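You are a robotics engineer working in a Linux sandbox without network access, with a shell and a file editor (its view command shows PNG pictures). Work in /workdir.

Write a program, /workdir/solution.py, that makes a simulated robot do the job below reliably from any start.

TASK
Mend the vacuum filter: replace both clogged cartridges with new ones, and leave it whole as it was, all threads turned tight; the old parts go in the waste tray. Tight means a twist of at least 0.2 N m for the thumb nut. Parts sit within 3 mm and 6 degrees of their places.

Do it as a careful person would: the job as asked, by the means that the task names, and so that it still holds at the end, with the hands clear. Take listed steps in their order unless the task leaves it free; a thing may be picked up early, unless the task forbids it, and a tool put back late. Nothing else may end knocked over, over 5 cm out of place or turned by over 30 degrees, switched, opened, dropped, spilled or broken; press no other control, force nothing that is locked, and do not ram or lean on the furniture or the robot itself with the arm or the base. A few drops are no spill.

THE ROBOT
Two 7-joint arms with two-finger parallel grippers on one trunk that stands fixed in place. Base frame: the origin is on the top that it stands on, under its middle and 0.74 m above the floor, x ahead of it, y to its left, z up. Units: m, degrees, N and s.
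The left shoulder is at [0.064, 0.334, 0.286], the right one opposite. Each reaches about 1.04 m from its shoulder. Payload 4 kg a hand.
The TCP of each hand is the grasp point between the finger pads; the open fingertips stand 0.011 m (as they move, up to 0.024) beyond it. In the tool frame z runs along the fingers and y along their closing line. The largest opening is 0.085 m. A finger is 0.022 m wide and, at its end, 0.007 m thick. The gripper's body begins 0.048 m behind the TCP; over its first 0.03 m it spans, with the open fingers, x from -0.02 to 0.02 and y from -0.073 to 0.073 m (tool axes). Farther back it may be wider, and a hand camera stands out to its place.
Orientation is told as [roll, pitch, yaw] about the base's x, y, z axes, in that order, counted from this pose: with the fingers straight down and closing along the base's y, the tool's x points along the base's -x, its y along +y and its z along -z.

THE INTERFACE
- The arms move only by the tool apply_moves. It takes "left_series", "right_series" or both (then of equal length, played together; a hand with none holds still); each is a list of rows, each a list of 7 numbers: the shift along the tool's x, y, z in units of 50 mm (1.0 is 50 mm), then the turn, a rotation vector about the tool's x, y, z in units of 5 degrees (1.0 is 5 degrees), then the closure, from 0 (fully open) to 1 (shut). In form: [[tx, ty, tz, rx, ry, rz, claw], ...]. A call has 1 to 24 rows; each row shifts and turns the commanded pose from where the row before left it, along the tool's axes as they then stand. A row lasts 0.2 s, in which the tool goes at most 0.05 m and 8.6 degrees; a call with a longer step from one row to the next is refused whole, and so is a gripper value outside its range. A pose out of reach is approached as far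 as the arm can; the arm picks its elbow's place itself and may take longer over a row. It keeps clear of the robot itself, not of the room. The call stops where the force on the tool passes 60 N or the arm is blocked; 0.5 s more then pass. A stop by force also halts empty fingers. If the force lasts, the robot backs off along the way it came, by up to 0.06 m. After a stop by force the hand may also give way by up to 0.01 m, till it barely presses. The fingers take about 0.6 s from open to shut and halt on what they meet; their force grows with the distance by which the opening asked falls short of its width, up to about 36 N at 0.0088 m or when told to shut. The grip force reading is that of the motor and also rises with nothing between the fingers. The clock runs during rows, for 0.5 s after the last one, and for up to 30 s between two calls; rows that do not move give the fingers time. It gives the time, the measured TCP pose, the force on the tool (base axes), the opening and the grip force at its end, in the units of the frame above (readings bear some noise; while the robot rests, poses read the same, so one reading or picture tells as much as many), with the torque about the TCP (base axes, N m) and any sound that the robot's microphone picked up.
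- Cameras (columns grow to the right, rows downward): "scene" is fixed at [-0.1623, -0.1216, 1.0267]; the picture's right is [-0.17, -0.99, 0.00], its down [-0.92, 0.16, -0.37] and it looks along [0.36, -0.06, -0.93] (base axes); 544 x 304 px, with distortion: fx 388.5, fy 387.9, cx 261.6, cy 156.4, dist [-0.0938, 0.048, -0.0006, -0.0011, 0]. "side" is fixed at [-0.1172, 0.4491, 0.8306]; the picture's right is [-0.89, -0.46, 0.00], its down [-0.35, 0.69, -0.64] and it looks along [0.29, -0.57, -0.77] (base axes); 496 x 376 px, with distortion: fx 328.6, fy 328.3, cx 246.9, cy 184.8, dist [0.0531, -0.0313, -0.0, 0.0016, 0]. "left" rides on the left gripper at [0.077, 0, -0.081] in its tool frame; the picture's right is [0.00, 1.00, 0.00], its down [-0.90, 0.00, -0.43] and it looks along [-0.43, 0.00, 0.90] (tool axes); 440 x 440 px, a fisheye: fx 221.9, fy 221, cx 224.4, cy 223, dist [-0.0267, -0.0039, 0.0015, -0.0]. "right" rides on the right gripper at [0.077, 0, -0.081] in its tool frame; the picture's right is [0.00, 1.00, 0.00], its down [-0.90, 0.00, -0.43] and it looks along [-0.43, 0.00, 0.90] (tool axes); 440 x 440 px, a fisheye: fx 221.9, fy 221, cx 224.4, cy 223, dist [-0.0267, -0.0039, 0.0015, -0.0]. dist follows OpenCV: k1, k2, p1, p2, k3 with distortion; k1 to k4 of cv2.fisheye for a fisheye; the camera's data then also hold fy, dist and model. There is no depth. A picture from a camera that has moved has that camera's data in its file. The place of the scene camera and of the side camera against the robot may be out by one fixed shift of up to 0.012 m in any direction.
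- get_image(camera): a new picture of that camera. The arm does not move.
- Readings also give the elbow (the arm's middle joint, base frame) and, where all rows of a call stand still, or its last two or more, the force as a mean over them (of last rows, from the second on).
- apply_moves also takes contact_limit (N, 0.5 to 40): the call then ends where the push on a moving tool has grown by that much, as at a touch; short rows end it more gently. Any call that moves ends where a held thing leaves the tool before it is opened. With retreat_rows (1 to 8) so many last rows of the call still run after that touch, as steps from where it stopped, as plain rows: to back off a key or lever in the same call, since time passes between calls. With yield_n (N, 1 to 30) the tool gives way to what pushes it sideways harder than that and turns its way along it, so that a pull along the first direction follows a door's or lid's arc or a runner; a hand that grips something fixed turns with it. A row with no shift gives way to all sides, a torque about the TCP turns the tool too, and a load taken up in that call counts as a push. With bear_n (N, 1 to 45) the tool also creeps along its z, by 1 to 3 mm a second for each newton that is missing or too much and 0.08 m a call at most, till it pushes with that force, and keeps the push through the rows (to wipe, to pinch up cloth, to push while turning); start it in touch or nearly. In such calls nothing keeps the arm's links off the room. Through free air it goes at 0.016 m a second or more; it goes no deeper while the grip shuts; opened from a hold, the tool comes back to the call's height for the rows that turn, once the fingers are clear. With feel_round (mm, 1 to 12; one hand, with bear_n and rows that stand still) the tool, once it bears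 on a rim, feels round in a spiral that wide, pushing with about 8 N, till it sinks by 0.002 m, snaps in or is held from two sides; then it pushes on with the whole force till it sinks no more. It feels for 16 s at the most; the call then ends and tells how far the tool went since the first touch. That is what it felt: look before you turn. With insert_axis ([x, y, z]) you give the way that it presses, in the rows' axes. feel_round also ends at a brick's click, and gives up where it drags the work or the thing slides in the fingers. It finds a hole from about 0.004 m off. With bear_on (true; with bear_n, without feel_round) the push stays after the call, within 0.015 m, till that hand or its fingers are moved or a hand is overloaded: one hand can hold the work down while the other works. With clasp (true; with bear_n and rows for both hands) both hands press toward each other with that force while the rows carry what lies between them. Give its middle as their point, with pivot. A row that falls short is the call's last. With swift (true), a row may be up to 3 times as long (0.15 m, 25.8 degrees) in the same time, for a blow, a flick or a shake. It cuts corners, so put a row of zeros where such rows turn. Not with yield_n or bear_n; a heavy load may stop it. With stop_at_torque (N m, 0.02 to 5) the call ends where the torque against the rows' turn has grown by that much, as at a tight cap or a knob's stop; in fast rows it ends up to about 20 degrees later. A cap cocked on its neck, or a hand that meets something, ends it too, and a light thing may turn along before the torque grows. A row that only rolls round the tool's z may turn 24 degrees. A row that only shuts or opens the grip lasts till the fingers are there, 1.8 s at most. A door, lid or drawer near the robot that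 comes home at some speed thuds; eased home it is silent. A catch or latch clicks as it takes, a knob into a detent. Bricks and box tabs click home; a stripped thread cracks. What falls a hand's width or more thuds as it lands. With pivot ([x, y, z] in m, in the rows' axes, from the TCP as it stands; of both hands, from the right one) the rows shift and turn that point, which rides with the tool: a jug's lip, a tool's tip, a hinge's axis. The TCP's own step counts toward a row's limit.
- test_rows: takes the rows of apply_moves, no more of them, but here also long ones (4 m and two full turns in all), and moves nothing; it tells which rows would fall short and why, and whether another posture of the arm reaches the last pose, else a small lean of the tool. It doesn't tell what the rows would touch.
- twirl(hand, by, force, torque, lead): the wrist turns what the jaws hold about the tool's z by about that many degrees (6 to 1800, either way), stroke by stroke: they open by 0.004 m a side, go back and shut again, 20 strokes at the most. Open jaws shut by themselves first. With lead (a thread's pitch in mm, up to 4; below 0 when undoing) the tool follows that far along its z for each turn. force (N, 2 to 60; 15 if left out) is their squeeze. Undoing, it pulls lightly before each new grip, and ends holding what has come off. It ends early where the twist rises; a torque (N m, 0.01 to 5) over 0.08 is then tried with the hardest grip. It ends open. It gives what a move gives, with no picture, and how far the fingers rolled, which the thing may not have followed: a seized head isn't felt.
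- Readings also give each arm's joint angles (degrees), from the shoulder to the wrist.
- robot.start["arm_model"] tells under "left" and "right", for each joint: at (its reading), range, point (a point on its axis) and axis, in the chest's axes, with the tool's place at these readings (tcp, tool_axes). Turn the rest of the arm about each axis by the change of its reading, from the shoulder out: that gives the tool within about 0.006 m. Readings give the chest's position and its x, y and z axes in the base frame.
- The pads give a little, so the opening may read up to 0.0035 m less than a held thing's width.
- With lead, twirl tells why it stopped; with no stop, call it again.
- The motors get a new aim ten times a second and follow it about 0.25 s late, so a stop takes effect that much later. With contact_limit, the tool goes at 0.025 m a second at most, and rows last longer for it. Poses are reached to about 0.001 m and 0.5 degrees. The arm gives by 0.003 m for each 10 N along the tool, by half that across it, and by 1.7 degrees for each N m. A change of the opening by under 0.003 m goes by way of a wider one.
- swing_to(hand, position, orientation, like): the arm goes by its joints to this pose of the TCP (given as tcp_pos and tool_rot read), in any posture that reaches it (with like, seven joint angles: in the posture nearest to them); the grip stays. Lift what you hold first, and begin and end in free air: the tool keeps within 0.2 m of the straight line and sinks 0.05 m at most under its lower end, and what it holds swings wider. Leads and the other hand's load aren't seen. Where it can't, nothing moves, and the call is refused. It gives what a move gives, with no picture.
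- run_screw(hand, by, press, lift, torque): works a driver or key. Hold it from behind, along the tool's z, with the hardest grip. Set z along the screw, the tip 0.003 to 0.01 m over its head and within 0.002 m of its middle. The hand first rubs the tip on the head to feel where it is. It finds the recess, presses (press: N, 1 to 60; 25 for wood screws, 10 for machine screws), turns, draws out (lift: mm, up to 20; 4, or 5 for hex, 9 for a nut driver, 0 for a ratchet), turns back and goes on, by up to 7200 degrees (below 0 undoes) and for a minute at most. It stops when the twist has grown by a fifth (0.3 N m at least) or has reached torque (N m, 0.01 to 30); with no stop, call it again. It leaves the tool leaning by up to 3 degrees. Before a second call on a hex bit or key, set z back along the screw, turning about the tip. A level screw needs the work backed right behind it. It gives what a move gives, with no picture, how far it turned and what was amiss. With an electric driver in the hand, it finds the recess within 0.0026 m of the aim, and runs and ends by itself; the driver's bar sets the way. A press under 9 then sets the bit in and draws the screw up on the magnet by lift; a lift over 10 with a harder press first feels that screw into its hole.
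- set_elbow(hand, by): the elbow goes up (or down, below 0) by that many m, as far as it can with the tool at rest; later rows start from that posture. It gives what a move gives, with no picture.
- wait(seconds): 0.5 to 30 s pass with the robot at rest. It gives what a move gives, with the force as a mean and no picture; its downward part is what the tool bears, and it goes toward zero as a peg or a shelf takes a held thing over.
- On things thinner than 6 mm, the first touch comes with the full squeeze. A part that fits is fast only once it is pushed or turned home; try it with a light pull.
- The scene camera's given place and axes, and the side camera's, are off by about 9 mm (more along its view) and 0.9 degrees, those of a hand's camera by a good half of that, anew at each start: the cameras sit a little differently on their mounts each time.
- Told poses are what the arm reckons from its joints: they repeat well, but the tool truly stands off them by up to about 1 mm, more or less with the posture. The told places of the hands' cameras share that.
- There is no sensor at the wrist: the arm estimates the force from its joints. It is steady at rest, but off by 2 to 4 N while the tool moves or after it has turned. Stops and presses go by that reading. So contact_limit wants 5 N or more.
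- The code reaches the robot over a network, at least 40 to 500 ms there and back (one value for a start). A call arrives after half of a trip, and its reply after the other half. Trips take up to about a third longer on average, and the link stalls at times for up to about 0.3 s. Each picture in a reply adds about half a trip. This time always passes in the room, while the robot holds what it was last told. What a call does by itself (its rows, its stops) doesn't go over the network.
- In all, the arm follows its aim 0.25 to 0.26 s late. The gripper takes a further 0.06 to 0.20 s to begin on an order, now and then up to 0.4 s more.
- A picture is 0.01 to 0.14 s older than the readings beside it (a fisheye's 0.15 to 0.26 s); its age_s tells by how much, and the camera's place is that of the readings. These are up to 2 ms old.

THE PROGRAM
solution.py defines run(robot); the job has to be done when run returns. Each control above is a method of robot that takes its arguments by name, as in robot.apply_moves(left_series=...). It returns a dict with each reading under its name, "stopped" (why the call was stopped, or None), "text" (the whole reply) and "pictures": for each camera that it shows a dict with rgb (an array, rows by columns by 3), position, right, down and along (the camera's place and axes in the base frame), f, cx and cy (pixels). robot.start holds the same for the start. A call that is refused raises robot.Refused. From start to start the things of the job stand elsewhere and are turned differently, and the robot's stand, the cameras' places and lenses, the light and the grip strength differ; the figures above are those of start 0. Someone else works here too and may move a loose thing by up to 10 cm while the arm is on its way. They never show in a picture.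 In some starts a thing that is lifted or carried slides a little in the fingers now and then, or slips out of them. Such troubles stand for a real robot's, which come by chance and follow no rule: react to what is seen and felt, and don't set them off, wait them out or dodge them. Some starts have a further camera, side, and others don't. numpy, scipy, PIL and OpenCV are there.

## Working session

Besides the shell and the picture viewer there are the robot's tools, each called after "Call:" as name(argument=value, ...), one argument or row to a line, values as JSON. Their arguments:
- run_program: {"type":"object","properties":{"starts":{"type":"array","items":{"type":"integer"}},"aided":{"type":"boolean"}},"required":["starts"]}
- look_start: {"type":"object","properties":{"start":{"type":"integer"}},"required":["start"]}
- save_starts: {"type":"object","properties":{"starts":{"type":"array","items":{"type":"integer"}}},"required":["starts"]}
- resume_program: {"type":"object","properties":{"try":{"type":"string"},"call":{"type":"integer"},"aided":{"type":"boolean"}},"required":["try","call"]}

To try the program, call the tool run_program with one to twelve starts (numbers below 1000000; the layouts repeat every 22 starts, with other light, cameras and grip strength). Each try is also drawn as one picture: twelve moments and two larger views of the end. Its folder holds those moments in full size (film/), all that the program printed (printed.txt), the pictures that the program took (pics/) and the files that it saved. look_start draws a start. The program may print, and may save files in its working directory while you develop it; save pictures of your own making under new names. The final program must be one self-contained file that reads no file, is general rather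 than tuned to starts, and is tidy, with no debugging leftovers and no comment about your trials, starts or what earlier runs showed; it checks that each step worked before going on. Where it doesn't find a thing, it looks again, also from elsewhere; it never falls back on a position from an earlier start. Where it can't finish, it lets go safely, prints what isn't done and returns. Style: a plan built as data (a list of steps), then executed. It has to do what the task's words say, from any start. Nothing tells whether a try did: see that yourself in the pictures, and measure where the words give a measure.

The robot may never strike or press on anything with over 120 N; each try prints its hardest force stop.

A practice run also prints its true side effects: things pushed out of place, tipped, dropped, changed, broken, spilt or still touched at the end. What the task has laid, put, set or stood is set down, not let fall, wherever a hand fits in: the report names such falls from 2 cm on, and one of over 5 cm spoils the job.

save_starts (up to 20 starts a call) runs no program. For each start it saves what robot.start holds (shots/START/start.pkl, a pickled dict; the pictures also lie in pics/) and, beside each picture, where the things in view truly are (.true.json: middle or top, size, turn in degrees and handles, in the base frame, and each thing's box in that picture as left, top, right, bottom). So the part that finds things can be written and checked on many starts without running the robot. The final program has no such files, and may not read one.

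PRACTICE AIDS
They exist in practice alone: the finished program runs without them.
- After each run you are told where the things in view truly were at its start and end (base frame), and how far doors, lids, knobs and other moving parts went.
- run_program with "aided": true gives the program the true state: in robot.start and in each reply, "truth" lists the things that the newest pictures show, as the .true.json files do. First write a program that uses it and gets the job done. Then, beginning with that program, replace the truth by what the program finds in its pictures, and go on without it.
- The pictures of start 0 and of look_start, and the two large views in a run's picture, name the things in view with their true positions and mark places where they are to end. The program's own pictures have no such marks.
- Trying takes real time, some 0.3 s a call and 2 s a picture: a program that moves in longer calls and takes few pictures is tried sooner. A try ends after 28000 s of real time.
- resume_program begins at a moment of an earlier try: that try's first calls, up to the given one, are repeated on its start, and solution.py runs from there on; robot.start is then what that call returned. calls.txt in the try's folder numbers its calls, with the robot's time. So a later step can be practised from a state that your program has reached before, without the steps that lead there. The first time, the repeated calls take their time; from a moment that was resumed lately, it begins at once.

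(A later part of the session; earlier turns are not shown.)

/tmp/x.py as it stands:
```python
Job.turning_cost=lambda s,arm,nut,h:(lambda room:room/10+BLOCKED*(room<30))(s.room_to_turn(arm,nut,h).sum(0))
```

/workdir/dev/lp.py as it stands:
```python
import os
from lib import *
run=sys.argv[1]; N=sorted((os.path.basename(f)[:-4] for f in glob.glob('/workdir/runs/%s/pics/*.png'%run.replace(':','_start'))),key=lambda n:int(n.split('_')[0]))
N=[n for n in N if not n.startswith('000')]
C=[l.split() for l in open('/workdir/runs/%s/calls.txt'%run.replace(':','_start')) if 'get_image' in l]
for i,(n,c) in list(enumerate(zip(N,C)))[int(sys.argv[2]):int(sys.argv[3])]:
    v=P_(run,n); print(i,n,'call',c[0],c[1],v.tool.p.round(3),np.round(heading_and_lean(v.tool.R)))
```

```bash
cd /workdir; sed -n 268,340p src/p6_job.py; cat src/p5_bench.py
```

```text
    def holds(self, thing):
        """Ways to take hold of a thing, as (cost, arm, grasp), the easiest first."""
        options = []
        for arm, lean in itertools.product(self.arms, [0] if thing.kind in (NUT, YOKE) and thing.on is self.bench.manifold else LEANS):
            p, R = self.grasps(thing, lean)
            cost = self.column_strain(arm, p, R, hand_balls(thing.gape), thing) + abs(lean) / 20
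            cost += angle_between(R[..., 1], arm.pose.R[:, 1]) / 600 if arm is self.arm else 0.8
            if self.screwed(thing):
                cost += self.turning_cost(arm, thing, HEADINGS)
            options += [(cost[n], arm, Pose(p[n], R[n])) for n in np.argsort(cost)[:2 if len(p) == 2 else 1]]
        return sorted(options, key=lambda option: option[0])

    def choose(self, thing, places):
        """The arm and the grasp that bring a thing to one of the places most easily, or None."""
        choice, least = None, BLOCKED
        for cost, arm, grasp in self.holds(thing):
            if cost < least:
                cost += self.setting(arm, thing, grasp.inverse() * thing.pose, places, grasp.R)[0]
                if cost < least:
                    choice, least = (arm, grasp), cost
        return choice

    # -- handling

    def screwed(self, thing):
        return thing.kind is NUT and thing.on is self.bench.manifold

    def reach(self, thing, arm, grasp):
        """Bring the open fingers round a thing, taking its place anew from high up and from close by."""
        self.use(arm)
        self.rise()
        arm.open_to(thing.gape)
        self.travel(grasp.at_height(TRAVEL_HEIGHT))
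        hover = min(thing.levels()[1] + 0.045, TRAVEL_HEIGHT)
        for _ in range(2):
            before = thing.pose
            self.bench.sight(self.look(), thing.on if thing.on is self.bench.manifold else thing)
            erect = thing.round and not thing.lying
            grasp = grasp.shifted(thing.pose.p - before.p) if erect else thing.pose * before.inverse() * grasp
            arm.settle(grasp.at_height(hover))
        if arm.feel_down(grasp.p[2], 0.004):
            if thing.fallen:
                thing.lose()
            raise Mishap(f"the fingers met something on the way down to {thing.name}")
        arm.settle(grasp)
        if length(arm.pose.p - grasp.p) > 0.0025:
            raise Mishap(f"the {arm.side} hand fell short of {thing.name}")

    def take(self, thing, bearer):
        """Pick a thing up so that it can go to a bearer, or else to a handier spot on the bench."""
        places = self.bench.places(thing, bearer)
        thing.slid |= thing.pose.tilt > 3
        for thing.span, thing.gape in thing.pinches():
            choice = (not thing.slid and self.choose(thing, places)) or self.choose(thing, self.stopovers(thing, places))
            if choice:
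                break
        else:
            self.make_way(thing)
            raise Mishap(f"no hand could get at {thing.name}")
        self.reach(thing, *choice)
        thing.settled = False
        if self.screwed(thing):
            self.unscrew(thing)
        self.arm.take_up(thing)
        self.rise()

    def make_way(self, thing):
        """Make room at a thing that is hemmed in: move a loose part that stands by it, or draw it out."""
        thing.berth = HEMMED_IN
        thing.span, thing.gape = thing.pinches()[0]
        near = [(other.solids()[0].distance(thing.middle), other.name) for other in self.bench.others()
                if other.slot and not other.on and other.berth < HEMMED_IN]
        if near and min(near)[0] < 0.1:
# ---------------------------------------------------------------- what is known of the bench

AREA = ((-0.1, 0.5), (-0.6, 0.6))
GOOD_MATCH, FAIR_MATCH = 0.55, 0.3
MOVED, CLOSE = 0.008, 0.23
FINGER_ROOM = 0.022

# Spots on a bearer (None for the bench), and what speaks against each.
Places = namedtuple("Places", "bearer spots cost")


class Thing:
    """A thing and where it is. local is its pose on what bears it: a thing, an arm or the bench (None).
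    It is lost while its place isn't known, fallen while it may lie any way up, slid while it may sit
    askew in the fingers, and settled once it has been put down and checked. span is its width between
    the fingers, gape how wide they open for it, berth how much it matters to keep other things away
    from it. misses are the places where it was sought in vain, halts those where it was left tipped."""

    def __init__(self, name, kind, slot):
        self.name, self.kind, self.slot = name, kind, slot
        self.round, self.width, self.height = len(kind.yaws) == 1, kind.size[1], kind.size[2]
        self.on, self.local = None, None
        self.lost, self.fallen, self.slid, self.settled = True, False, False, False
        self.span, self.gape, self.berth = self.width, self.width + FINGER_ROOM, 2 * (kind is FRESH)
        self.misses, self.halts = [], []

    def put(self, pose, on=None):
        self.on, self.local = on, on.pose.inverse() * pose if on else pose
        self.lost = False

    def lose(self, fallen=True, missed=True):
        """Note that it has left the place where it was thought to be."""
        self.put(self.pose)
        self.lost, self.settled = True, False
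        self.fallen |= fallen
        if missed and self.slot:
            self.misses.append(self.middle)

    @property
    def pose(self):
        return self.on.pose * self.local if self.on else self.local

    @property
    def middle(self):
        return self.pose(self.height / 2 * Z)

    @property
    def axis(self):
        """The way that it is round about, or else its long side."""
        return self.pose.R[:, 2 if self.round else 0]

    @property
    def lying(self):
        return abs(self.pose.tilt - 90) < 45

    def pinches(self):
        """Spans and gapes for it, the best first: across it with room, with little room, or by its ends."""
        ends = [(self.height, self.height + FINGER_ROOM / 2)] * int(self.round and self.lying and self.kind is not BOWL)
        return [(self.width, self.width + FINGER_ROOM), (self.width, self.width + FINGER_ROOM / 2)] + ends

    def grasp_offsets(self, headings, lean, lying, span):
        """From its middle to a TCP that holds it. The fingertips stay short of its underside,
        and of its far side, on which it may be stood."""
        tall, long = (self.width, self.width + self.height - span) if lying else (self.height, self.width)
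        tips = corners((-0.011, 0.011), [0], [tip_reach(self.width)]) @ tool_axes(0, lean).T
        up = max(0.004 if lying else 0.017, 0.004 - tall / 2 - tips[:, 2].min())
        back = np.sign(lean) * max(0.005 - long / 2 + abs(tips[:, 0]).max(), 0)
        return up * Z - back * tool_axes(headings)[..., 0]

    def solids(self):
        return [solid.moved(self.pose) for solid in self.kind.body]

    def levels(self):
        """The heights of its lowest and highest points."""
        heights = np.vstack([solid.points() for solid in self.solids()])[:, 2]
        return heights.min(), heights.max()

    def balls(self, grip):
        """Balls that fill it, in the frame of a tool that holds it at the pose grip."""
        if self.round:
            middles, radius = corners([0], [0], (self.height / 4, self.height * 3 / 4)), np.hypot(self.width / 2, self.height / 4)
        else:
            middles, radius = corners(np.linspace(-0.46, 0.46, 12) * self.kind.size[0], [0], [self.height / 2]), 0.64 * self.width
        return np.c_[grip(middles), np.full(len(middles), radius)]

    def twins(self, pose):
        """A pose, and the one turned end for end if that is the same for this thing."""
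        if self.kind in (NUT, BOWL):
            return [pose]
        return [pose, pose * (Pose(self.height * Z, turn(Y, 180)) if self.round else flat(0, 0, 180))]

    def rests(self):
        """The ways in which it may be resting."""
        return [Rest(0, self.kind.outline, 0), *(self.kind.rests if self.fallen else ())]

    def rest_at(self, pose):
        return min([*self.rests(), *self.kind.rests], key=lambda rest: abs(rest.tilt - pose.tilt))

    def attitudes(self, rest):
        """Its poses when it rests in that way, with its middle over the origin."""
        if not rest.tilt:
            return [flat(0, 0, yaw) for yaw in self.kind.yaws]
        tipped = Pose(R=turn(Y, rest.tilt)) * Pose(-self.height / 2 * Z)
        if rest.tilt == 180:
            return [tipped.shifted(self.height / 2 * Z)]
        return [flat(0, 0, yaw, self.width / 2) * tipped for yaw in range(0, 360, 15)]


class Bench:
    def __init__(self, stand):
        self.things = {name: Thing(name, *entry) for name, entry in INVENTORY.items()}
        self.manifold, self.leaflet, self.tray = (self.things[name] for name in ("manifold", "leaflet", "tray"))
        self.stand, self.wall = stand, 0.42
        for thing in self.things.values():
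            if thing.slot and thing.kind is not FRESH:
                self.seat(thing)

    def seat(self, thing, height=None):
        thing.on, thing.local, thing.lost = self.manifold, Pose([thing.slot.x, 0, height or thing.slot.home]), False

    def others(self, but=None):
        """The things that stand at known places."""
        return [thing for thing in self.things.values() if thing is not but and not thing.lost
                and not isinstance(thing.on, Arm) and not (thing.on and thing.on.lost)]

    def solids(self, but=None):
        return [solid for thing in self.others(but) for solid in thing.solids()]

    def room(self):
        """The bench top, and the bounds to keep within: the wall behind the leaflet, and more
        distance from it beside the bench, where no camera has checked."""
        return [Solid(Pose(-Z), (4, 4, 2)), Solid(Pose((self.wall + 1) * X), (2, 4, 4)), Solid(Pose(-1.3 * X), (2, 4, 4)),
                *(Solid(Pose([max(self.wall - 0.065, 0.385) + 1, side * 1.4, 0]), (2, 2, 4)) for side in ENDS)]

    def place_wall(self, views=()):
        """The wall stands right behind the leaflet; calibrated views tell more exactly where that is."""
        leaflet = self.leaflet
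        if views:
            found = fit([self.single_out(view, leaflet) for view in views], LEAFLET.outline, leaflet.pose, SLIDE_AND_TURN, (8, 5, 3, 2))
            if found.match > GOOD_MATCH:
                leaflet.put(found.pose)
        self.wall = leaflet.solids()[0].points()[:, 0].max()

    def top(self):
        """The space over the part of the bench that lies between the arms' feet and the wall."""
        return standing((self.wall - 0.04, 0.68, 0.2), x=self.wall / 2 - 0.02)

    def model(self, thing, pose):
        """A thing's outline; the manifold's includes its nuts and yoke, and is hidden by its cartridges."""
        riders = [part for part in self.things.values() if part.on is thing is self.manifold and part.kind is not BOWL]
        return thing.rest_at(pose).outline + [
            Piece(part.local(piece.points), piece.shade if part.kind in (NUT, YOKE) else None) for part in riders
            for piece in (part.kind.outline if part.kind is not FRESH else CLOGGED.outline)]

    def blockers(self, thing):
        """The solids of other things that may hide a thing; the bowls are clear."""
        return [solid for other in self.others(thing) if other.kind is not BOWL and not other.on is thing is self.manifold
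                for solid in other.solids()]

    def bare(self, view, thing):
        """The view, where it shows the bare bench or the thing."""
        return view.without([solid.points() for solid in self.stand + self.blockers(thing)])

    def lookalikes(self, thing):
        """The pieces of other things that could be taken for a thing."""
        return [other.pose(piece.points) for other in self.others(thing) if not other.on is thing is self.manifold
                for piece in other.kind.outline if piece.shade == thing.kind.outline[-1].shade]

    def single_out(self, view, thing, pose=None):
        """The view without what could hide a thing, were it at pose, or be taken for it."""
        if not pose and (thing.on is self.manifold or isinstance(thing.on, Arm)):
            return view.without([solid.points() for solid in POST[:3]])
        targets = (pose or thing.pose)(corners(*np.outer(thing.kind.size[:2], (-0.4, 0, 0.4)), [min(thing.height / 2, 0.03)]))
        rays = targets + np.arange(0.01, 0.3, 0.004)[:, None, None] * unit(view.eye - targets)
        in_front = [solid for solid in self.blockers(thing) if solid.distance(rays).min() < 0.002]
        return view.without(self.lookalikes(thing) + [solid.points() for solid in self.stand + in_front])

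    def measure(self, view, thing):
        return fit([self.single_out(view, thing)], self.model(thing, thing.pose), thing.pose, SLIDE_AND_TURN)

    def guesses(self, view, thing, within):
        """Likely poses of a thing on the bench; after a fall also on the manifold."""
        tiles = grid(*AREA, TILE)
        tiles = tiles[length(tiles - view.eye) < 0.68]
        if thing.local:
            tiles = tiles[length((tiles - thing.middle)[:, :2]) < within + 0.7 * TILE]
        grounds, guesses = [(self.bare(view, thing), tiles)], []
        if thing.fallen:
            guesses += [thing.pose] * (not thing.lost)
            grounds.append((view, self.manifold.pose(corners((-0.06, 0, 0.06), [0], [0.03]))))
        plain = view.without(self.lookalikes(thing))
        for (bare, tiles), rest in itertools.product(grounds, thing.rests()):
            attitudes = thing.attitudes(rest)
            guesses += scan(plain, bare, [piece for piece in self.model(thing, attitudes[0]) if piece.shade], attitudes, tiles)
        return guesses

    def candidates(self, view, thing, within, least):
        """Fits of a thing to what a view shows on the bench, within some distance of where it was."""
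        propped = thing.fallen and not thing.round
        freedom, reaches = (ANY_WAY, (14, 10, 8, 6, 4, 3, 2)) if propped else (SLIDE_AND_TURN, (6, 4, 3, 2))
        for guess in self.guesses(view, thing, within):
            found = fit([self.single_out(view, thing, guess)], self.model(thing, guess), guess, freedom, reaches, not view.calibrated)
            middle = found.pose(thing.height / 2 * Z)
            near = not thing.local or length((middle - thing.middle)[:2]) < within
            misses = sum(length(middle - miss) < 0.012 for miss in thing.misses)
            free = not thing.round or gap(self.stand + self.solids(thing), middle[None], min(thing.kind.size) / 2) > -0.012
            if near and free and found.seen > 0.5 and found.match * min(found.seen / 0.8, 1) > least + 0.2 * misses:
                yield found

    def detect(self, view, thing, within=np.inf, least=GOOD_MATCH):
        """Search a view for a thing; note its place if it shows."""
        fits = list(self.candidates(view, thing, within, least))
        if not fits:
            return False
        pose = max(fits, key=lambda found: found.match * found.seen + thing.rest_at(found.pose).bonus).pose
        if thing.local:
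            pose = max(thing.twins(pose), key=lambda twin: twin.R[:, 2 * thing.round] @ thing.pose.R[:, 2 * thing.round])
        middle = pose(thing.height / 2 * Z)
        in_tray = thing.slot and not self.tray.lost and standing(TRAY.size).moved(self.tray.pose).distance(middle) < 0.005
        thing.put(*((pose.shifted(TRAY_FLOOR * Z), self.tray) if in_tray else (pose,)))
        return True

    def notice(self, view):
        """Follow any thing that the view shows to have been moved; tell which."""
        moved = []
        for thing in self.others():
            distance = length(thing.middle - view.eye)
            if thing.on or distance > 0.5:
                continue
            before, found, blur = thing.pose, self.measure(view, thing), max(MOVED, 0.04 * distance)
            gone = found.seen > 0.6 and (found.match < FAIR_MATCH or length(found.pose.p - before.p) > blur)
            if gone and self.detect(view, thing, 0.12, max(GOOD_MATCH, found.match - 0.02)) and length(thing.pose.p - before.p) > blur:
                moved.append(thing.name)
        return moved

    def sight(self, view, thing):
        """Take a thing's exact place from a view of it. Only a close view tells which way up it has fallen,
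        or that it is gone from where it was put."""
        middle, axis, found = thing.middle, thing.pose.R[:, 2], self.measure(view, thing)
        if found.seen < 0.15:
            return
        close = length(middle - view.eye) < CLOSE
        doubtful = found.match < GOOD_MATCH or (thing.fallen and close)
        if not (doubtful and any(self.detect(view, thing, within) for within in (0.03, 0.12))):
            if found.match >= FAIR_MATCH:
                thing.put(found.pose, thing.on)
            elif close or not thing.settled:
                thing.lose(fallen=False, missed=not thing.settled)
                raise Mishap(f"{thing.name} is not where it was")
        if length(thing.middle - middle) > MOVED or angle_between(thing.pose.R[:, 2], axis) > 25:
            raise Mishap(f"{thing.name} has been moved")

    def in_hand(self, view, thing):
        """Where a view shows a held thing, if it is at the height that it should have."""
        ahead = np.cross(Z, view.tool.R[:, 1])
        freedom = np.array([[*ahead * 0.02, 0, 0, 0]]) if thing.round else SLIDE_AND_TURN
        return fit([self.single_out(view, thing)], thing.kind.outline, thing.pose, freedom, (12, 8, 5, 3, 2))

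    def places(self, thing, bearer):
        """Where the foot of a thing could go on a bearer."""
        if bearer is self.manifold:
            return Places(bearer, bearer.pose([[thing.slot.x, 0, thing.slot.home]]), np.zeros(1))
        if bearer is self.tray:
            return Places(bearer, bearer.pose(corners((-0.04, 0.04), (-0.018, 0, 0.018), [TRAY_FLOOR])), np.zeros(6))
        spots = grid((0.02, self.wall - 0.06), (-0.32, 0.32), 0.016)
        taken = self.stand + self.solids(thing) + [standing(TRAY.size).moved(self.tray.pose)]
        spots = spots[gap(taken, spots[:, None] + 0.01 * Z, 0) > thing.width / 2 + 0.008]
        crowding = sum(other.berth * np.maximum(1 - length(spots - other.middle) / 0.2, 0) for other in self.others(thing))
        tried = sum(length((spots - halt)[:, :2]) < 0.05 for halt in thing.halts)
        return Places(None, spots, 3 * length(spots - thing.middle * [1, 1, 0]) + crowding + 15 * tried)
```

```bash
cd /workdir; cat src/p1_parts.py; cat src/p3_reach.py; ls runs | tail -15; ls runs/038_start231; cat runs/038_start231/printed.txt
```

```text
# ---------------------------------------------------------------- the things

# A convex piece of a thing's outline: its corner points, and whether it shows as dark, light or red
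# against what lies round it, as a darker spot on a dark piece, or as a thin dark line. A piece with
# no shade only hides. The contrast of a faint piece is raised by its gain.
Piece = namedtuple("Piece", "points shade gain", defaults=[1])

# A kind of thing, about the middle of its foot: its size, the solids to keep clear of, its outline,
# the yaws at which to look for it (only one if it is round), and how it may lie after a fall.
Kind = namedtuple("Kind", "size body outline yaws rests", defaults=[()])

# A way to rest: the tilt, the outline that then shows, and what a match of it counts extra.
Rest = namedtuple("Rest", "tilt outline bonus")

# A part's place on the manifold: how far along it, the height of the part's foot when it is home,
# and the height from which it has to be lowered straight.
Slot = namedtuple("Slot", "x home entry")


def round_kind(width, height, outline, *rests):
    return Kind((width, width, height), [standing((width, width, height), width / 2)], outline, [0], rests)


SEAT, STUD, STUD_TOP, ENDS = 0.042, 0.094, 0.116, (1, -1)
TRAY_FLOOR, PITCH = 0.004, 0.001

KNOB, COLLAR = Piece(ring(0.0134, 0.006, 0.018), "dark"), Piece(ring(0.009, 0, 0.006), "light")
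BORE = Piece(ring(0.003, 0.018), "darker", 2)
PAD, RIM, LIP = Piece(ring(0.014, 0.068), "dark", 2), Piece(ring(0.0288, 0, 0.005), "dark"), Piece(ring(0.0283, 0.002), "line", 2)
SOOT = [Piece(ring(0.019, 0, 0.056), "dark")]
CAPS = [Piece(ring(0.019, 0, 0.003), "dark"), Piece(ring(0.013, 0.003, 0.053), None), Piece(ring(0.019, 0.053, 0.056), "dark")]

NUT = round_kind(0.027, 0.018, [KNOB], Rest(58, [BORE, KNOB], 0), Rest(90, [KNOB, COLLAR], 0.1), Rest(180, [KNOB, COLLAR], 0.15))
BOWL = round_kind(0.056, 0.068, [LIP, PAD], Rest(90, [RIM, PAD], -0.05), Rest(180, [LIP], -0.1))
CLOGGED = round_kind(0.038, 0.056, SOOT, Rest(90, SOOT, 0))
FRESH = round_kind(0.038, 0.056, CAPS, Rest(90, CAPS, 0))
YOKE = Kind((0.216, 0.028, 0.012), [standing((0.216, 0.028, 0.012))],
            [Piece(slab(0.216, 0.028, 0, 0.012), "red")], range(-180, 0, 5))
MANIFOLD = Kind((0.264, 0.09, STUD_TOP),
                [standing((0.22, 0.09, 0.03)), standing((0.264, 0.016, 0.024))]
                + [standing((0.006, 0.006, STUD_TOP), 0.003, end * STUD) for end in ENDS]
                + [standing((0.016, 0.016, 0.05), 0.008, end * SEAT) for end in ENDS],
                [Piece(slab(0.22, 0.09, 0.03), "light")]
                + [Piece(ring(0.024, 0.03, 0.035, x=end * SEAT), "dark") for end in ENDS]
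                + [Piece(ring(0.003, 0.03, STUD_TOP, x=end * STUD, count=8), None) for end in ENDS], range(-180, 0, 5))
TRAY = Kind((0.16, 0.12, 0.03),
            [standing((0.006, 0.12, 0.03), x=end * 0.077) for end in ENDS]
            + [standing((0.16, 0.006, 0.03), y=end * 0.057) for end in ENDS],
            [Piece(Solid(Pose(0.03 * Z), (0.16, 0.12, 0), 0.01).points(), "light")], range(-180, 0, 5))
LEAFLET = Kind((0.42, 0.193, 0.265),
               [standing((0.42, 0.193, 0.006)), Solid(Pose([0, -0.021, 0.135], turn(X, -30)), (0.42, 0.01, 0.3))],
               [Piece(np.array([[x, *edge] for x in (-0.21, 0.21) for edge in ((-0.0965, 0.005), (0.054, 0.265))]), "light")],
               range(-135, -44, 3))

NUT_SLOTS = [Slot(end * STUD, 0.11, STUD_TOP) for end in ENDS]
BOWL_SLOTS = [Slot(end * SEAT, 0.03, 0.091) for end in ENDS]
CARTRIDGE_SLOTS = [Slot(end * SEAT, 0.035, 0.053) for end in ENDS]
INVENTORY = {
    "manifold": (MANIFOLD, None), "leaflet": (LEAFLET, None), "tray": (TRAY, None),
    "yoke": (YOKE, Slot(0.0, 0.098, STUD_TOP)),
    **{f"{name} {n}": (kind, slot)
       for name, kind, slots in [("nut", NUT, NUT_SLOTS), ("bowl", BOWL, BOWL_SLOTS),
                                 ("old cartridge", CLOGGED, CARTRIDGE_SLOTS), ("new cartridge", FRESH, CARTRIDGE_SLOTS)]
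       for n, slot in enumerate(slots, 1)},
}


# ---------------------------------------------------------------- reach and clearance

POST = [rod((0, 0, 0), (0, 0, 0.09), 0.052),
        Solid(Pose((-0.015, 0, 0.095)), (0.172, 0.058, 0.04), 0.01),
        rod((-0.008, 0, 0.1), (-0.17, 0, 0.76), 0.022),
        Solid(Pose((-0.12, 0, 0.82)), (0.14, 0.16, 0.14))]
SELF_GAP = 0.008
BLOCKED = 1000.0
WAITING_BEARING = 100
SIGHT = 0.56


def tool_axes(heading, lean=0.0):
    """Fingers down, with the camera toward heading; a lean above 0 tips the fingers toward it."""
    heading, lean = np.broadcast_arrays(np.radians(heading), np.radians(lean))
    out = np.stack([np.cos(heading), np.sin(heading), 0 * heading], -1)
    c, s = np.cos(lean)[..., None], np.sin(lean)[..., None]
    return np.stack([c * out + s * Z, np.cross(out, Z), s * out - c * Z], -1)


def heading_and_lean(R):
    out = unit(np.cross(Z, R[..., 1]))
    return bearing(out), np.degrees(np.arctan2((R[..., 2] * out).sum(-1), -R[..., 2, 2]))


def hand_balls(opening):
    """Balls (x, y, z, radius) that fill the fingers, gripper, cameras and wrist, in the tool frame."""
    half, tip = opening / 2, tip_reach(opening)
    side = np.array([[-0.006, half + 0.004, tip - 0.005, 0.005], [0.006, half + 0.004, tip - 0.005, 0.005],
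                     [0, half + 0.008, tip - 0.02, 0.012], [0, half + 0.012, tip - 0.036, 0.015],
                     [0, half + 0.018, tip - 0.054, 0.02], [0, 0.034 + 0.45 * half, -0.063, 0.024],
                     [0.052, 0.024, -0.155, 0.026]])
    middle = [[0, 0, -0.085, 0.038], [0, 0, -0.125, 0.042], [0, 0, -0.165, 0.044], [0, 0, -0.205, 0.042],
              [0, 0, -0.245, 0.042], [0, 0, -0.3, 0.058], [0.08, 0, -0.088, 0.024]]
    return np.vstack([side, side * [1, -1, 1, 1], middle])


def carried(p, R, balls):
    """The middles of the balls at each of many tool poses."""
    return p[..., None, :] + np.einsum("...ij,kj->...ki", R, balls[:, :3])


def gap(solids, centres, radii):
    """The least room between the solids and each set of balls."""
    return np.min([(solid.distance(centres) - radii).min(-1) for solid in solids], 0)


def in_sight(p, R, cells, feet):
    """For many tool poses: which cells the hand's camera sees past its fingers and the arms' columns."""
    eyes = p + R @ [0.077, 0, -0.081]
    rays = cells - eyes[:, None]
    ways = unit(rays) @ R
    seen = (ways @ [-0.43, 0, 0.9] > 0.64) & (ways[..., 0] > -0.5 * ways[..., 2]) & (length(rays) < SIGHT)
    for foot in feet:
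        to_foot = (foot - eyes)[:, None, :2]
        share = np.clip((to_foot * rays[..., :2]).sum(-1) / length(rays[..., :2]) ** 2, 0, 1)
        seen &= length(share[..., None] * rays[..., :2] - to_foot) > 0.07
    return seen


class Linkage:
    """The geometry of one arm, from the model that the robot gives."""

    def __init__(self, model, chest):
        self.at, self.axes = np.array(model["at"]), unit(np.array(model["axis"]))
        self.points = np.array(model["point"]) + chest
        self.limits = np.array(model["range"])[:, 1]
        self.foot = self.points[0] * [1, 1, 0]
        self.shoulder = self.foot + Z * self.points[1, 2]
        self.upper, self.fore, self.hand = length(np.diff([*self.points[1::2], model["tcp"] + chest], axis=0))
        self.roll_sign = -np.sign(self.axes[6] @ np.array(model["tool_axes"])[:, 2])
        self.wrist_sign = np.sign(self.axes[4] @ (self.points[5] - self.points[3]))
        aside = np.sign(self.foot[1]) * WAITING_BEARING
        self.waiting_pose = Pose(self.foot + 0.36 * tool_axes(aside)[:, 0] + 0.37 * Z, tool_axes(aside))
        self.waiting_angles = self.angles(self.waiting_pose)

    def solids(self, angles):
        """The arm as the other one has to keep clear of it."""
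        moved, points, axes = Pose(), [], []
        for point, axis, change in zip(self.points, self.axes, np.array(angles) - self.at):
            points.append(moved(point))
            axes.append(moved.R @ axis)
            moved = moved * Pose(point, turn(axis, change)) * Pose(-point)
        shoulder, elbow, wrist = points[1::2]
        return [self.column(), rod(shoulder - 0.068 * axes[1], shoulder + 0.068 * axes[1], 0.05),
                rod(shoulder, elbow, 0.058), rod(elbow - 0.068 * axes[3], elbow + 0.068 * axes[3], 0.05),
                rod(elbow, wrist, 0.055), rod(wrist, wrist + (self.hand + 0.03) * unit(points[6] - wrist), 0.1)]

    def column(self):
        return rod(self.foot, self.shoulder + 0.046 * Z, 0.048)

    def posture(self, p, R):
        """For many tool poses, with the elbow up: the elbows, the wrists and the degrees to spare
        at the tightest joint."""
        wrist = p - self.hand * R[..., 2]
        span, toward = length(wrist - self.shoulder), unit(wrist - self.shoulder)
        bend = (span ** 2 - self.upper ** 2 - self.fore ** 2) / (2 * self.upper * self.fore)
        bend = np.degrees(np.arccos(np.clip(bend, -1, 1)))
        forward = np.clip((self.upper ** 2 - self.fore ** 2 + span ** 2) / (2 * span), 0, self.upper)[..., None]
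        elbow = self.shoulder + forward * toward + np.sqrt(self.upper ** 2 - forward ** 2) * unit(Z - toward * toward[..., 2:])
        nod = angle_between(wrist - elbow, R[..., 2])
        roll = bearing(np.einsum("...i,...ij->...j", wrist - elbow, R))
        aside = length((wrist - self.shoulder)[..., :2])
        spare = [self.limits[0] - 30 - abs(bearing(toward)), (aside - 0.15) * 200,
                 self.limits[3] - bend, (self.upper + self.fore - 0.004 - span) * 300,
                 self.limits[5] - nod, nod - 15, self.limits[6] - 15 - abs(roll)]
        return elbow, wrist, np.min(spare, 0)

    def angles(self, pose):
        """The joint angles that reach a tool pose with the elbow up."""
        elbow, wrist, _ = self.posture(pose.p, pose.R)
        around = bearing(wrist - self.foot)
        out = tool_axes(around)[:, 0]
        upper, fore = (np.degrees(np.arctan2(link @ out, link[2])) for link in (elbow - self.shoulder, wrist - elbow))
        hand = (turn(Z, around) @ turn(Y, fore)).T @ pose.R @ turn(Z, 180)
        wrist_angles = Rotation.from_matrix(hand).as_euler("ZYZ", degrees=True) * [self.wrist_sign, 1, -self.roll_sign]
        return np.r_[around * np.sign(self.axes[0, 2]), upper, 0, fore - upper, wrist_angles]

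    def strain(self, p, R, balls, things, robot, margin):
        """How cramped many tool poses are: 0 with room to spare, steeply more near a limit, and BLOCKED
        or more out of reach or touching."""
        elbow, wrist, spare = self.posture(p, R)
        share = np.linspace(0, 1, 6)[:, None]
        links = np.concatenate([elbow[..., None, :] + share * (end - elbow)[..., None, :]
                                for end in (wrist, self.shoulder)], -2)
        hand = carried(p, R, balls)
        gaps = ([gap([solid], hand, balls[:, 3] + 0.003) for solid in things]
                + [gap([solid], hand, balls[:, 3] + margin) for solid in robot + [self.column()]]
                + [gap(things + robot, links, 0.06 + margin)])
        want = np.maximum(1 - np.array([*np.array(gaps) / 0.025, (spare - 2) / 15]), 0)
        return np.where(want.max(0) > 1, BLOCKED * want.max(0), (want ** 2 + 5 * want ** 8).sum(0))

    def way(self, start, goal, roll, inner, rise, haste):
        """Tool poses from start to goal. The wrist goes straight, but no nearer than inner to the arm's
        foot, and higher by rise. The hand turns early or late, by haste, and so that the last joint,
        which reads roll, does not pass its stop."""
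        ends, rests = [], []
        for pose in (start, goal):
            heading, lean = heading_and_lean(pose.R)
            wrist = pose.p - self.hand * pose.R[:, 2] - self.foot
            ends.append([length(wrist[:2]), bearing(wrist), pose.p[2], wrap(heading - bearing(wrist)), lean])
            rests.append(Rotation.from_matrix(tool_axes(heading, lean).T @ pose.R).as_rotvec())
        radius, around, height, twist, lean = np.array(ends).T
        twist[0] = roll * self.roll_sign + wrap(twist[0] - roll * self.roll_sign)

        def between(pair, share):
            return pair[0] + np.multiply.outer(share, pair[1] - pair[0])

        def arch(share):
            return np.minimum(2.5 * np.sin(np.pi * share), 1)

        fine, swing = np.linspace(0, 1, 200), np.radians(np.clip(abs(around[1] - around[0]), 1, 150))
        straight = radius.prod() * np.sin(swing) / (radius[0] * np.sin(fine * swing) + radius[1] * np.sin((1 - fine) * swing))
        least = np.minimum(straight, inner)
        track = np.maximum(straight, least + arch(fine) * (inner - least))[:, None] * tool_axes(between(around, fine))[..., 0]
        gone = np.r_[0, np.cumsum(length(np.diff(track, axis=0)) + 1e-5)]
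        share = np.linspace(0, 1, 33)
        track = np.column_stack([np.interp(share * gone[-1], gone, column) for column in track.T])
        R = tool_axes(bearing(track) + between(twist, share ** haste), between(lean, share ** haste))
        R = R @ Rotation.from_rotvec(between(rests, share)).as_matrix()
        p = self.foot + track + self.hand * R[..., 2]
        p[:, 2] = between(height, share) + rise * arch(share)
        return p, R


def stations(p, R, stride, swing):
    """Evenly spaced poses along a way, at most stride apart and turned by swing; the first is its start."""
    turns = Rotation.from_matrix(R)
    steps = (turns[:-1].inv() * turns[1:]).as_rotvec(degrees=True)
    effort = np.r_[0, np.cumsum(np.maximum(length(np.diff(p, axis=0)) / stride, length(steps) / swing) + 1e-6)]
    at = np.interp(np.linspace(0, effort[-1], int(np.ceil(effort[-1])) + 1), effort, np.arange(len(p)))
    index = np.minimum(at.astype(int), len(p) - 2)
    return [Pose(p[i] + share * (p[i + 1] - p[i]), R[i] @ turn(steps[i], share)) for i, share in zip(index, at - index)]


def rows_along(p, R, claw, stride):
    """Rows for apply_moves that follow the poses."""
    poses = stations(p, R, stride, 8.4)
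    moves = [a.inverse() * b for a, b in zip(poses, poses[1:])]
    return [np.r_[move.p / 0.05, Rotation.from_matrix(move.R).as_rotvec(degrees=True) / 5, claw].tolist() for move in moves]


035_start220
035_start221
036_start212
037_start212
038_start222
038_start223
038_start224
038_start225
038_start226
038_start227
038_start228
038_start229
038_start230
038_start231
038_start232
calls.txt
film
film.png
pics
printed.txt
solution.py
put the first clogged cartridge in the tray: old cartridge 1 did not come to rest at the height of its place
put the first clogged cartridge in the tray: old cartridge 1 did not come to rest at the height of its place
put the first clogged cartridge in the tray: old cartridge 1 did not come to rest at the height of its place
put the first clogged cartridge in the tray: old cartridge 1 did not come to rest at the height of its place
put the first clogged cartridge in the tray: old cartridge 1 did not come to rest at the height of its place
put the first clogged cartridge in the tray: old cartridge 1 did not come to rest at the height of its place
put the first clogged cartridge in the tray: old cartridge 1 did not come to rest at the height of its place
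put the first clogged cartridge in the tray: old cartridge 1 did not come to rest at the height of its place
put the first clogged cartridge in the tray: old cartridge 1 did not come to rest at the height of its place
put the first clogged cartridge in the tray: old cartridge 1 did not come to rest at the height of its place
put the first clogged cartridge in the tray: old cartridge 1 did not come to rest at the height of its place
put the first clogged cartridge in the tray: old cartridge 1 did not come to rest at the height of its place
letting go: old cartridge 1 did not come to rest at the height of its place
letting go: old cartridge 1 did not come to rest at the height of its place
letting go: old cartridge 1 did not come to rest at the height of its place
Not done: put the first clogged cartridge in the tray; put the second clogged cartridge in the tray; fit the first new cartridge; fit the second new cartridge; put the first bowl back; put the second bowl back; put the yoke back; screw the first thumb nut on; screw the second thumb nut on; tighten the second thumb nut; tighten the first thumb nut; look the filter over
```

```bash
cd /workdir/dev; python3 lp.py 038:231 360 420; sed -n 325,362p ../runs/038_start231/calls.txt | cut -c1-220; cat a1.py
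```

```text
325 613.9 s apply_moves
326 614.6 s apply_moves
327 615.4 s apply_moves
328 616.1 s apply_moves
329 617.2 s wait
330 617.3 s get_image
331 618.2 s apply_moves
332 619.0 s apply_moves
333 619.7 s apply_moves
334 623.1 s apply_moves
335 623.9 s apply_moves
336 624.6 s apply_moves
337 625.4 s apply_moves
338 626.8 s apply_moves
339 628.9 s apply_moves
340 632.8 s swing_to
341 635.1 s swing_to
342 637.0 s swing_to
343 638.9 s swing_to
344 640.7 s swing_to
345 641.8 s wait
346 641.8 s get_image
347 643.5 s apply_moves
348 646.2 s apply_moves
349 647.4 s apply_moves
350 649.7 s apply_moves
351 650.6 s swing_to
352 651.7 s wait
353 651.7 s get_image
354 653.4 s apply_moves
355 656.0 s apply_moves
356 657.2 s apply_moves
357 659.6 s apply_moves
358 660.4 s swing_to
359 661.5 s wait
360 661.6 s get_image
361 663.2 s apply_moves
362 665.9 s apply_moves
from lib import *
def S(run,names,out,cols=4):
    ims=[label(cv2.imread('/workdir/runs/%s/pics/%s.png'%(run.replace(':','_start'),n)),n) for n in names]
    while len(ims)%cols: ims.append(ims[0]*0)
    cv2.imwrite(out,np.vstack([np.hstack(ims[i:i+cols]) for i in range(0,len(ims),cols)]))
    for n in names:
        v=P_(run,n); print(n,v.tool.p,np.round(heading_and_lean(v.tool.R)))
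if __name__=='__main__':
    S(sys.argv[1],sys.argv[3:],sys.argv[2])
```

View /workdir/runs/038_start231/film.png

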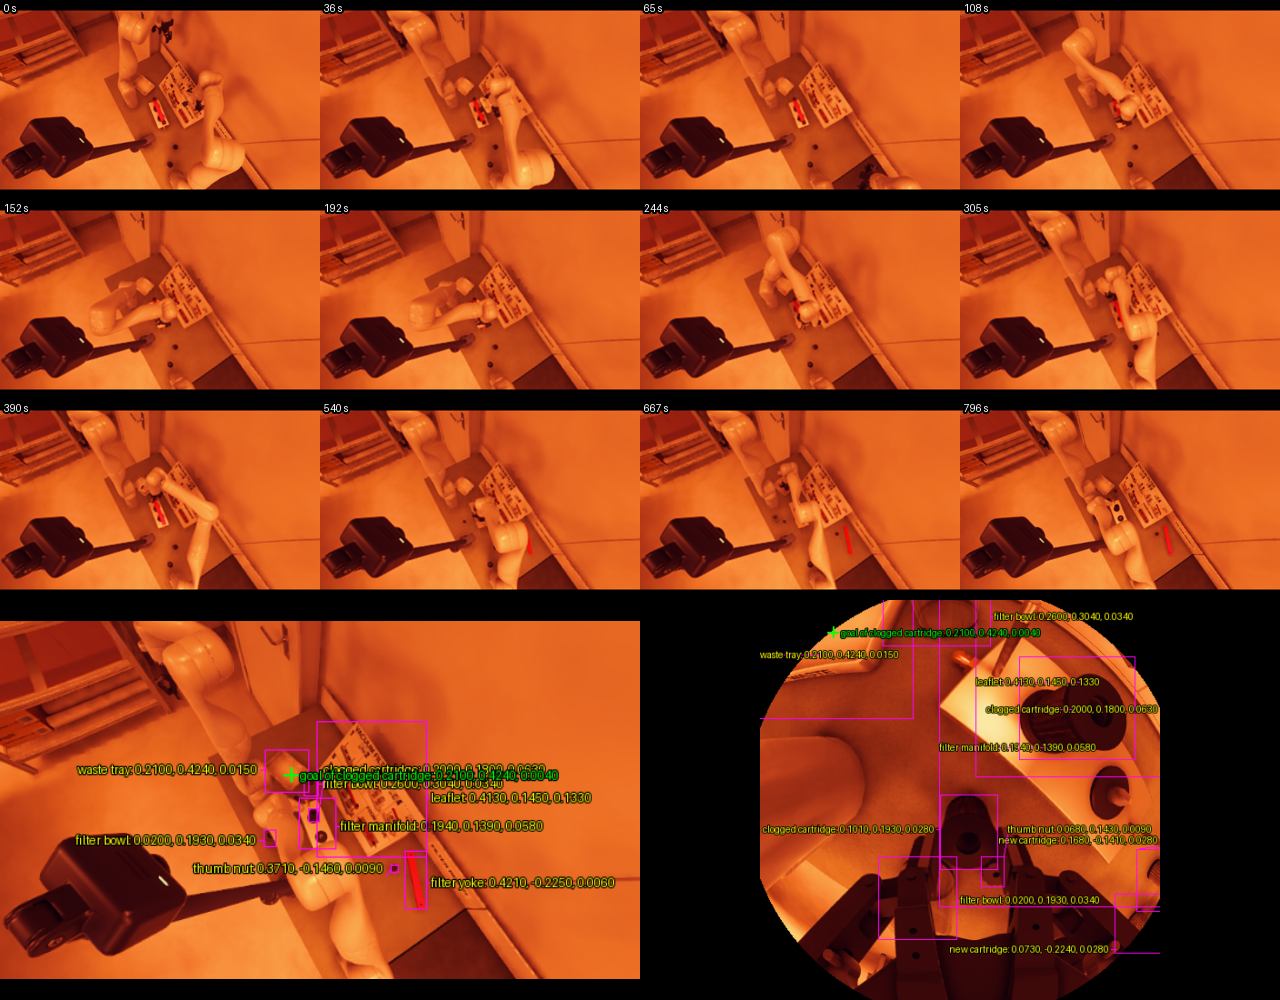

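```bash
cd /workdir/dev; cat lp.py; ls ../runs/038_start231/pics | grep png | tail -22; python3 a1.py 038:231 ../v/x.png 372_right 389_right 396_right 403_right; cat mkx.py; cat hook.py
```

```text
import os
from lib import *
run=sys.argv[1]; N=sorted((os.path.basename(f)[:-4] for f in glob.glob('/workdir/runs/%s/pics/*.png'%run.replace(':','_start'))),key=lambda n:int(n.split('_')[0]))
N=[n for n in N if not n.startswith('000')]
C=[l.split() for l in open('/workdir/runs/%s/calls.txt'%run.replace(':','_start')) if 'get_image' in l]
for i,(n,c) in list(enumerate(zip(N,C)))[int(sys.argv[2]):int(sys.argv[3])]:
    v=P_(run,n); print(i,n,'call',c[0],c[1],v.tool.p.round(3),np.round(heading_and_lean(v.tool.R)))
325_right.png
332_right.png
338_right.png
351_right.png
360_right.png
366_right.png
372_right.png
389_right.png
396_right.png
403_right.png
411_right.png
418_right.png
425_right.png
432_right.png
440_right.png
447_right.png
454_right.png
461_right.png
469_right.png
483_right.png
490_right.png
498_right.png
372_right [0.1872 0.0998 0.135 ] [-60.  10.]
389_right [0.2204 0.3843 0.1996] [90. 10.]
396_right [0.221  0.3848 0.1993] [90. 10.]
403_right [0.2214 0.3854 0.1994] [90. 10.]
"""mkx.py LAYOUT SIDE NUT: replay of screw_on's second half"""
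import sys,pickle,os
k,side,nut=sys.argv[1:4]
am=pickle.load(open(f'/workdir/shots/{k}/start.pkl','rb'))['arm_model']
import json,numpy as np
open('/tmp/x.py','w').write('''
false=False; AM=%s
def run(robot):
    rob=_Rob(robot); rob.start.update(robot.wait(seconds=0.5)); rob.start['arm_model']=AM
    job=_S['job']=Job(rob); arm=job.arm=job.arms[%r=='left']; nut=job.bench.things[%r]
    def tr(tag):
        T=robot.get_image(camera='scene')['truth']; m=[t for t in T if t['name']=='filter manifold'][0]
        P=flat(*m['centre'][:2],m['yaw']); s=min((P([e*STUD,0,0]) for e in ENDS),key=lambda s:length(s-arm.pose.p))
        n=min((t for t in T if t['name']=='thumb nut'),key=lambda t:length(arm.pose.p-t['centre']),default={})
        log('TRUTH',tag,'hand',arm.pose.p,'%%.0f'%%arm.pose.yaw,'stud',s[:2],'in tool',(1e3*arm.pose.inverse()(s+.12*Z)[:2]).round(1),'yaw',m['yaw'],m.get('tilt'),'nut',n.get('centre'),n.get('tilt')); return P,T
    P,T=tr('start')
    P=min((P,P*flat(0,0,180)),key=lambda P:length(P([nut.slot.x,0,0])-arm.pose.p))
    job.bench.manifold.put(P); L=[t for t in T if t['name']=='leaflet']
    if L: job.bench.leaflet.put(flat(*L[0].get('centre',L[0].get('top'))[:2],L[0]['yaw']))
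    o=Job.note_stroke
    def ns(s,n,by): o(s,n,by); tr('stroke %%.0f'%%by)
    Job.note_stroke=ns
    try:
        %s
        job.bench.seat(nut,STUD_TOP); job.twirl(nut,170,force=20,torque=FIRM)
        job.spin(nut, nut.local.p[2] - LAST_TURN - nut.slot.home)
    except Mishap as e: print(e); tr('mishap')
'''%(json.dumps(am,default=lambda a:a.tolist()),side,nut,sys.argv[4] if len(sys.argv)>4 else 'pass'))
os.system('python3 build.py extra=/tmp/x.py')


# ================================================================ dev hook
import pickle, time, builtins, traceback
RESUME = None
STOP_AT = None
_L = open('log.txt', 'w'); _S = {'t': 0, 'n': 0, 'v': 0, 'truth': [], 'job': None, 'cpu': time.process_time(), 'mis': 0}
np.set_printoptions(precision=4, suppress=True, linewidth=200)
def log(*a): builtins.print('%7.1f' % _S['t'], *a, file=_L, flush=True)
def print(*a):
    log('PRINT', *a); builtins.print('%.0f' % _S['t'], *[str(x)[:150] for x in a])
_TN = {'manifold': 'filter manifold', 'leaflet': 'leaflet', 'tray': 'waste tray', 'yoke': 'filter yoke', 'nut': 'thumb nut', 'bowl': 'filter bowl', 'old': 'clogged cartridge', 'new': 'new cartridge'}
def _err(thing, pose=None):
    pose = pose or thing.pose; m = pose(thing.height / 2 * Z)
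    c = [t for t in _S['truth'] if t['name'] == _TN[thing.name.split()[0]] and 'centre' in t]
    s = 'at %s tilt %.0f' % (m.round(4), pose.tilt)
    if not c: return s
    t = min(c, key=lambda t: length(m - t['centre']))
    return s + ' ERR %s yaw %.1f ttilt %s' % (((m - t['centre']) * 1e3).round(1), 0 if thing.round else wrap(pose.yaw - t['yaw'], 180), t.get('tilt'))
class _Rob:
    def __init__(s, r):
        s.r = r; s.start = dict(r.start); s.Refused = r.Refused
        if RESUME: s.start = {**RESUME['readings'], **s.start, 'arm_model': RESUME['arm_model']}
    def __getattr__(s, name):
        def f(**k):
            cpu = time.process_time() - _S['cpu']; _S['n'] += 1
            h = k.get('hand') or k.get('camera') or ('left' if 'left_series' in k else 'right' if 'right_series' in k else _S['job'].arm.side)
            a = {x: ('%d rows %s' % (len(v), np.round(v[-1], 2).tolist()) if 'series' in x else v) for x, v in k.items()}
            try: r = getattr(s.r, name)(**k)
            except Exception as e: log('#%d' % _S['n'], name, a, 'EXC', repr(e)); raise
            _S['t'] = r.get('t', _S['t']); _S['truth'] = r.get('truth') or _S['truth']
            e = [l for l in r['text'].split('\n') if not l.startswith(('left_', 'right_', 'chest', 't:', 'taken', 'truth')) and 'allow' not in l]
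            log('   #%d' % _S['n'], name, *['%s=%s' % x for x in a.items()], '->', *[r.get(h + '_' + x, '') for x in ('tcp_pos', 'tool_rot', 'force', 'ft_torque', 'opening')], e or '', 'cpu %.1f' % cpu if cpu > 0.5 else '')
            _S['cpu'] = time.process_time()
            return r
        return f
def _state(job):
    nm = lambda o: o and (o.side if isinstance(o, Arm) else o.name)
    return {'things': {n: dict(on=nm(t.on), local=t.local and (t.local.p, t.local.R), pose=t.local and (not t.on or isinstance(t.on, Arm) or t.on.local) and (t.pose.p, t.pose.R),
                               flags={k: v for k, v in vars(t).items() if isinstance(v, (bool, np.bool_, int))}, slot=t.slot and tuple(t.slot)) for n, t in job.bench.things.items()},
            'arms': {a.side: (a.claw, a.mount, nm(a.load)) for a in job.arms}, 'arm': job.arm.side, 'wall': job.bench.wall}
def _restore(job, st):
    obj = {**job.bench.things, **{a.side: a for a in job.arms}, None: None}
    for n, d in st['things'].items():
        t = obj[n]; t.on = obj[d['on']]; t.local = d['local'] and Pose(*d['local']); vars(t).update(d['flags']); t.slot = d['slot'] and Slot(*d['slot'])
    for a in job.arms: a.claw, a.mount, l = st['arms'][a.side]; a.load = obj[l]
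    job.arm = obj[st['arm']]; job.bench.wall = st['wall']
_snap = Arm.snap
def snap(self):
    v = _snap(self); _S['v'] += 1
    st = {k: x for k, x in self.readings.items() if k != 'pictures'}; st['truth'] = _S['truth']
    pickle.dump({'h': self.side, 'pic': v.picture, 'st': st, 'mount': self.mount, 'state': _state(_S['job'])}, open('v%03d.pkl' % _S['v'], 'wb'))
    log('  VIEW', _S['v'], self.side); return v
Arm.snap = snap
_fit = fit
def fit(*a, **k):
    r = _S['fit'] = _fit(*a, **k); return r
_measure = Bench.measure
def measure(self, view, thing):
    r = _measure(self, view, thing)
    if r.seen > 0.1: log('    measure %s match %.2f seen %.2f d %.1f' % (thing.name, r.match, r.seen, 1e3 * length(r.pose.p - thing.pose.p)), _err(thing, r.pose))
    return r
Bench.measure = measure
_detect = Bench.detect
def detect(self, view, thing, *a, **k):
    r = _detect(self, view, thing, *a, **k); log('    DETECT', thing.name, r, _err(thing) if r else ''); return r
Bench.detect = detect
_cg = Bench.in_hand
def check_grip(self, view, thing):
    b = thing.pose; r = f = _cg(self, view, thing)
    log('    GRIP %s match %.2f seen %.2f d %.1f slid %s' % (thing.name, f.match, f.seen, 1e3 * length(f.pose.p - b.p), thing.slid), _err(thing, f.pose), '| before', _err(thing, b)); return r
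Bench.in_hand = check_grip
def run(robot):
    rob = _Rob(robot); job = _S['job'] = Job(rob); first = 0
    if RESUME: _restore(job, RESUME['state']); first = RESUME['step']
    try:
        for n, step in enumerate(PLAN):
            if n < first: continue
            if STOP_AT is not None and n >= STOP_AT: return
            log('STEP', n, step[0], 'calls', _S['n'])
            pickle.dump({'step': n, 'calls': _S['n'], 'state': _state(job), 'arm_model': rob.start['arm_model'],
                         'readings': {k: v for k, v in job.arm.readings.items() if k not in ('pictures', 'truth', 'arm_model')}}, open('state%02d.dat' % n, 'wb'))
            if not attempt(job, *step):
                job.give_up(); print('NOT DONE from', step[0]); return
        print('The filter is mended.', job.doubts, _S['v'], 'views')
    except Exception:
        log(traceback.format_exc()); raise
```

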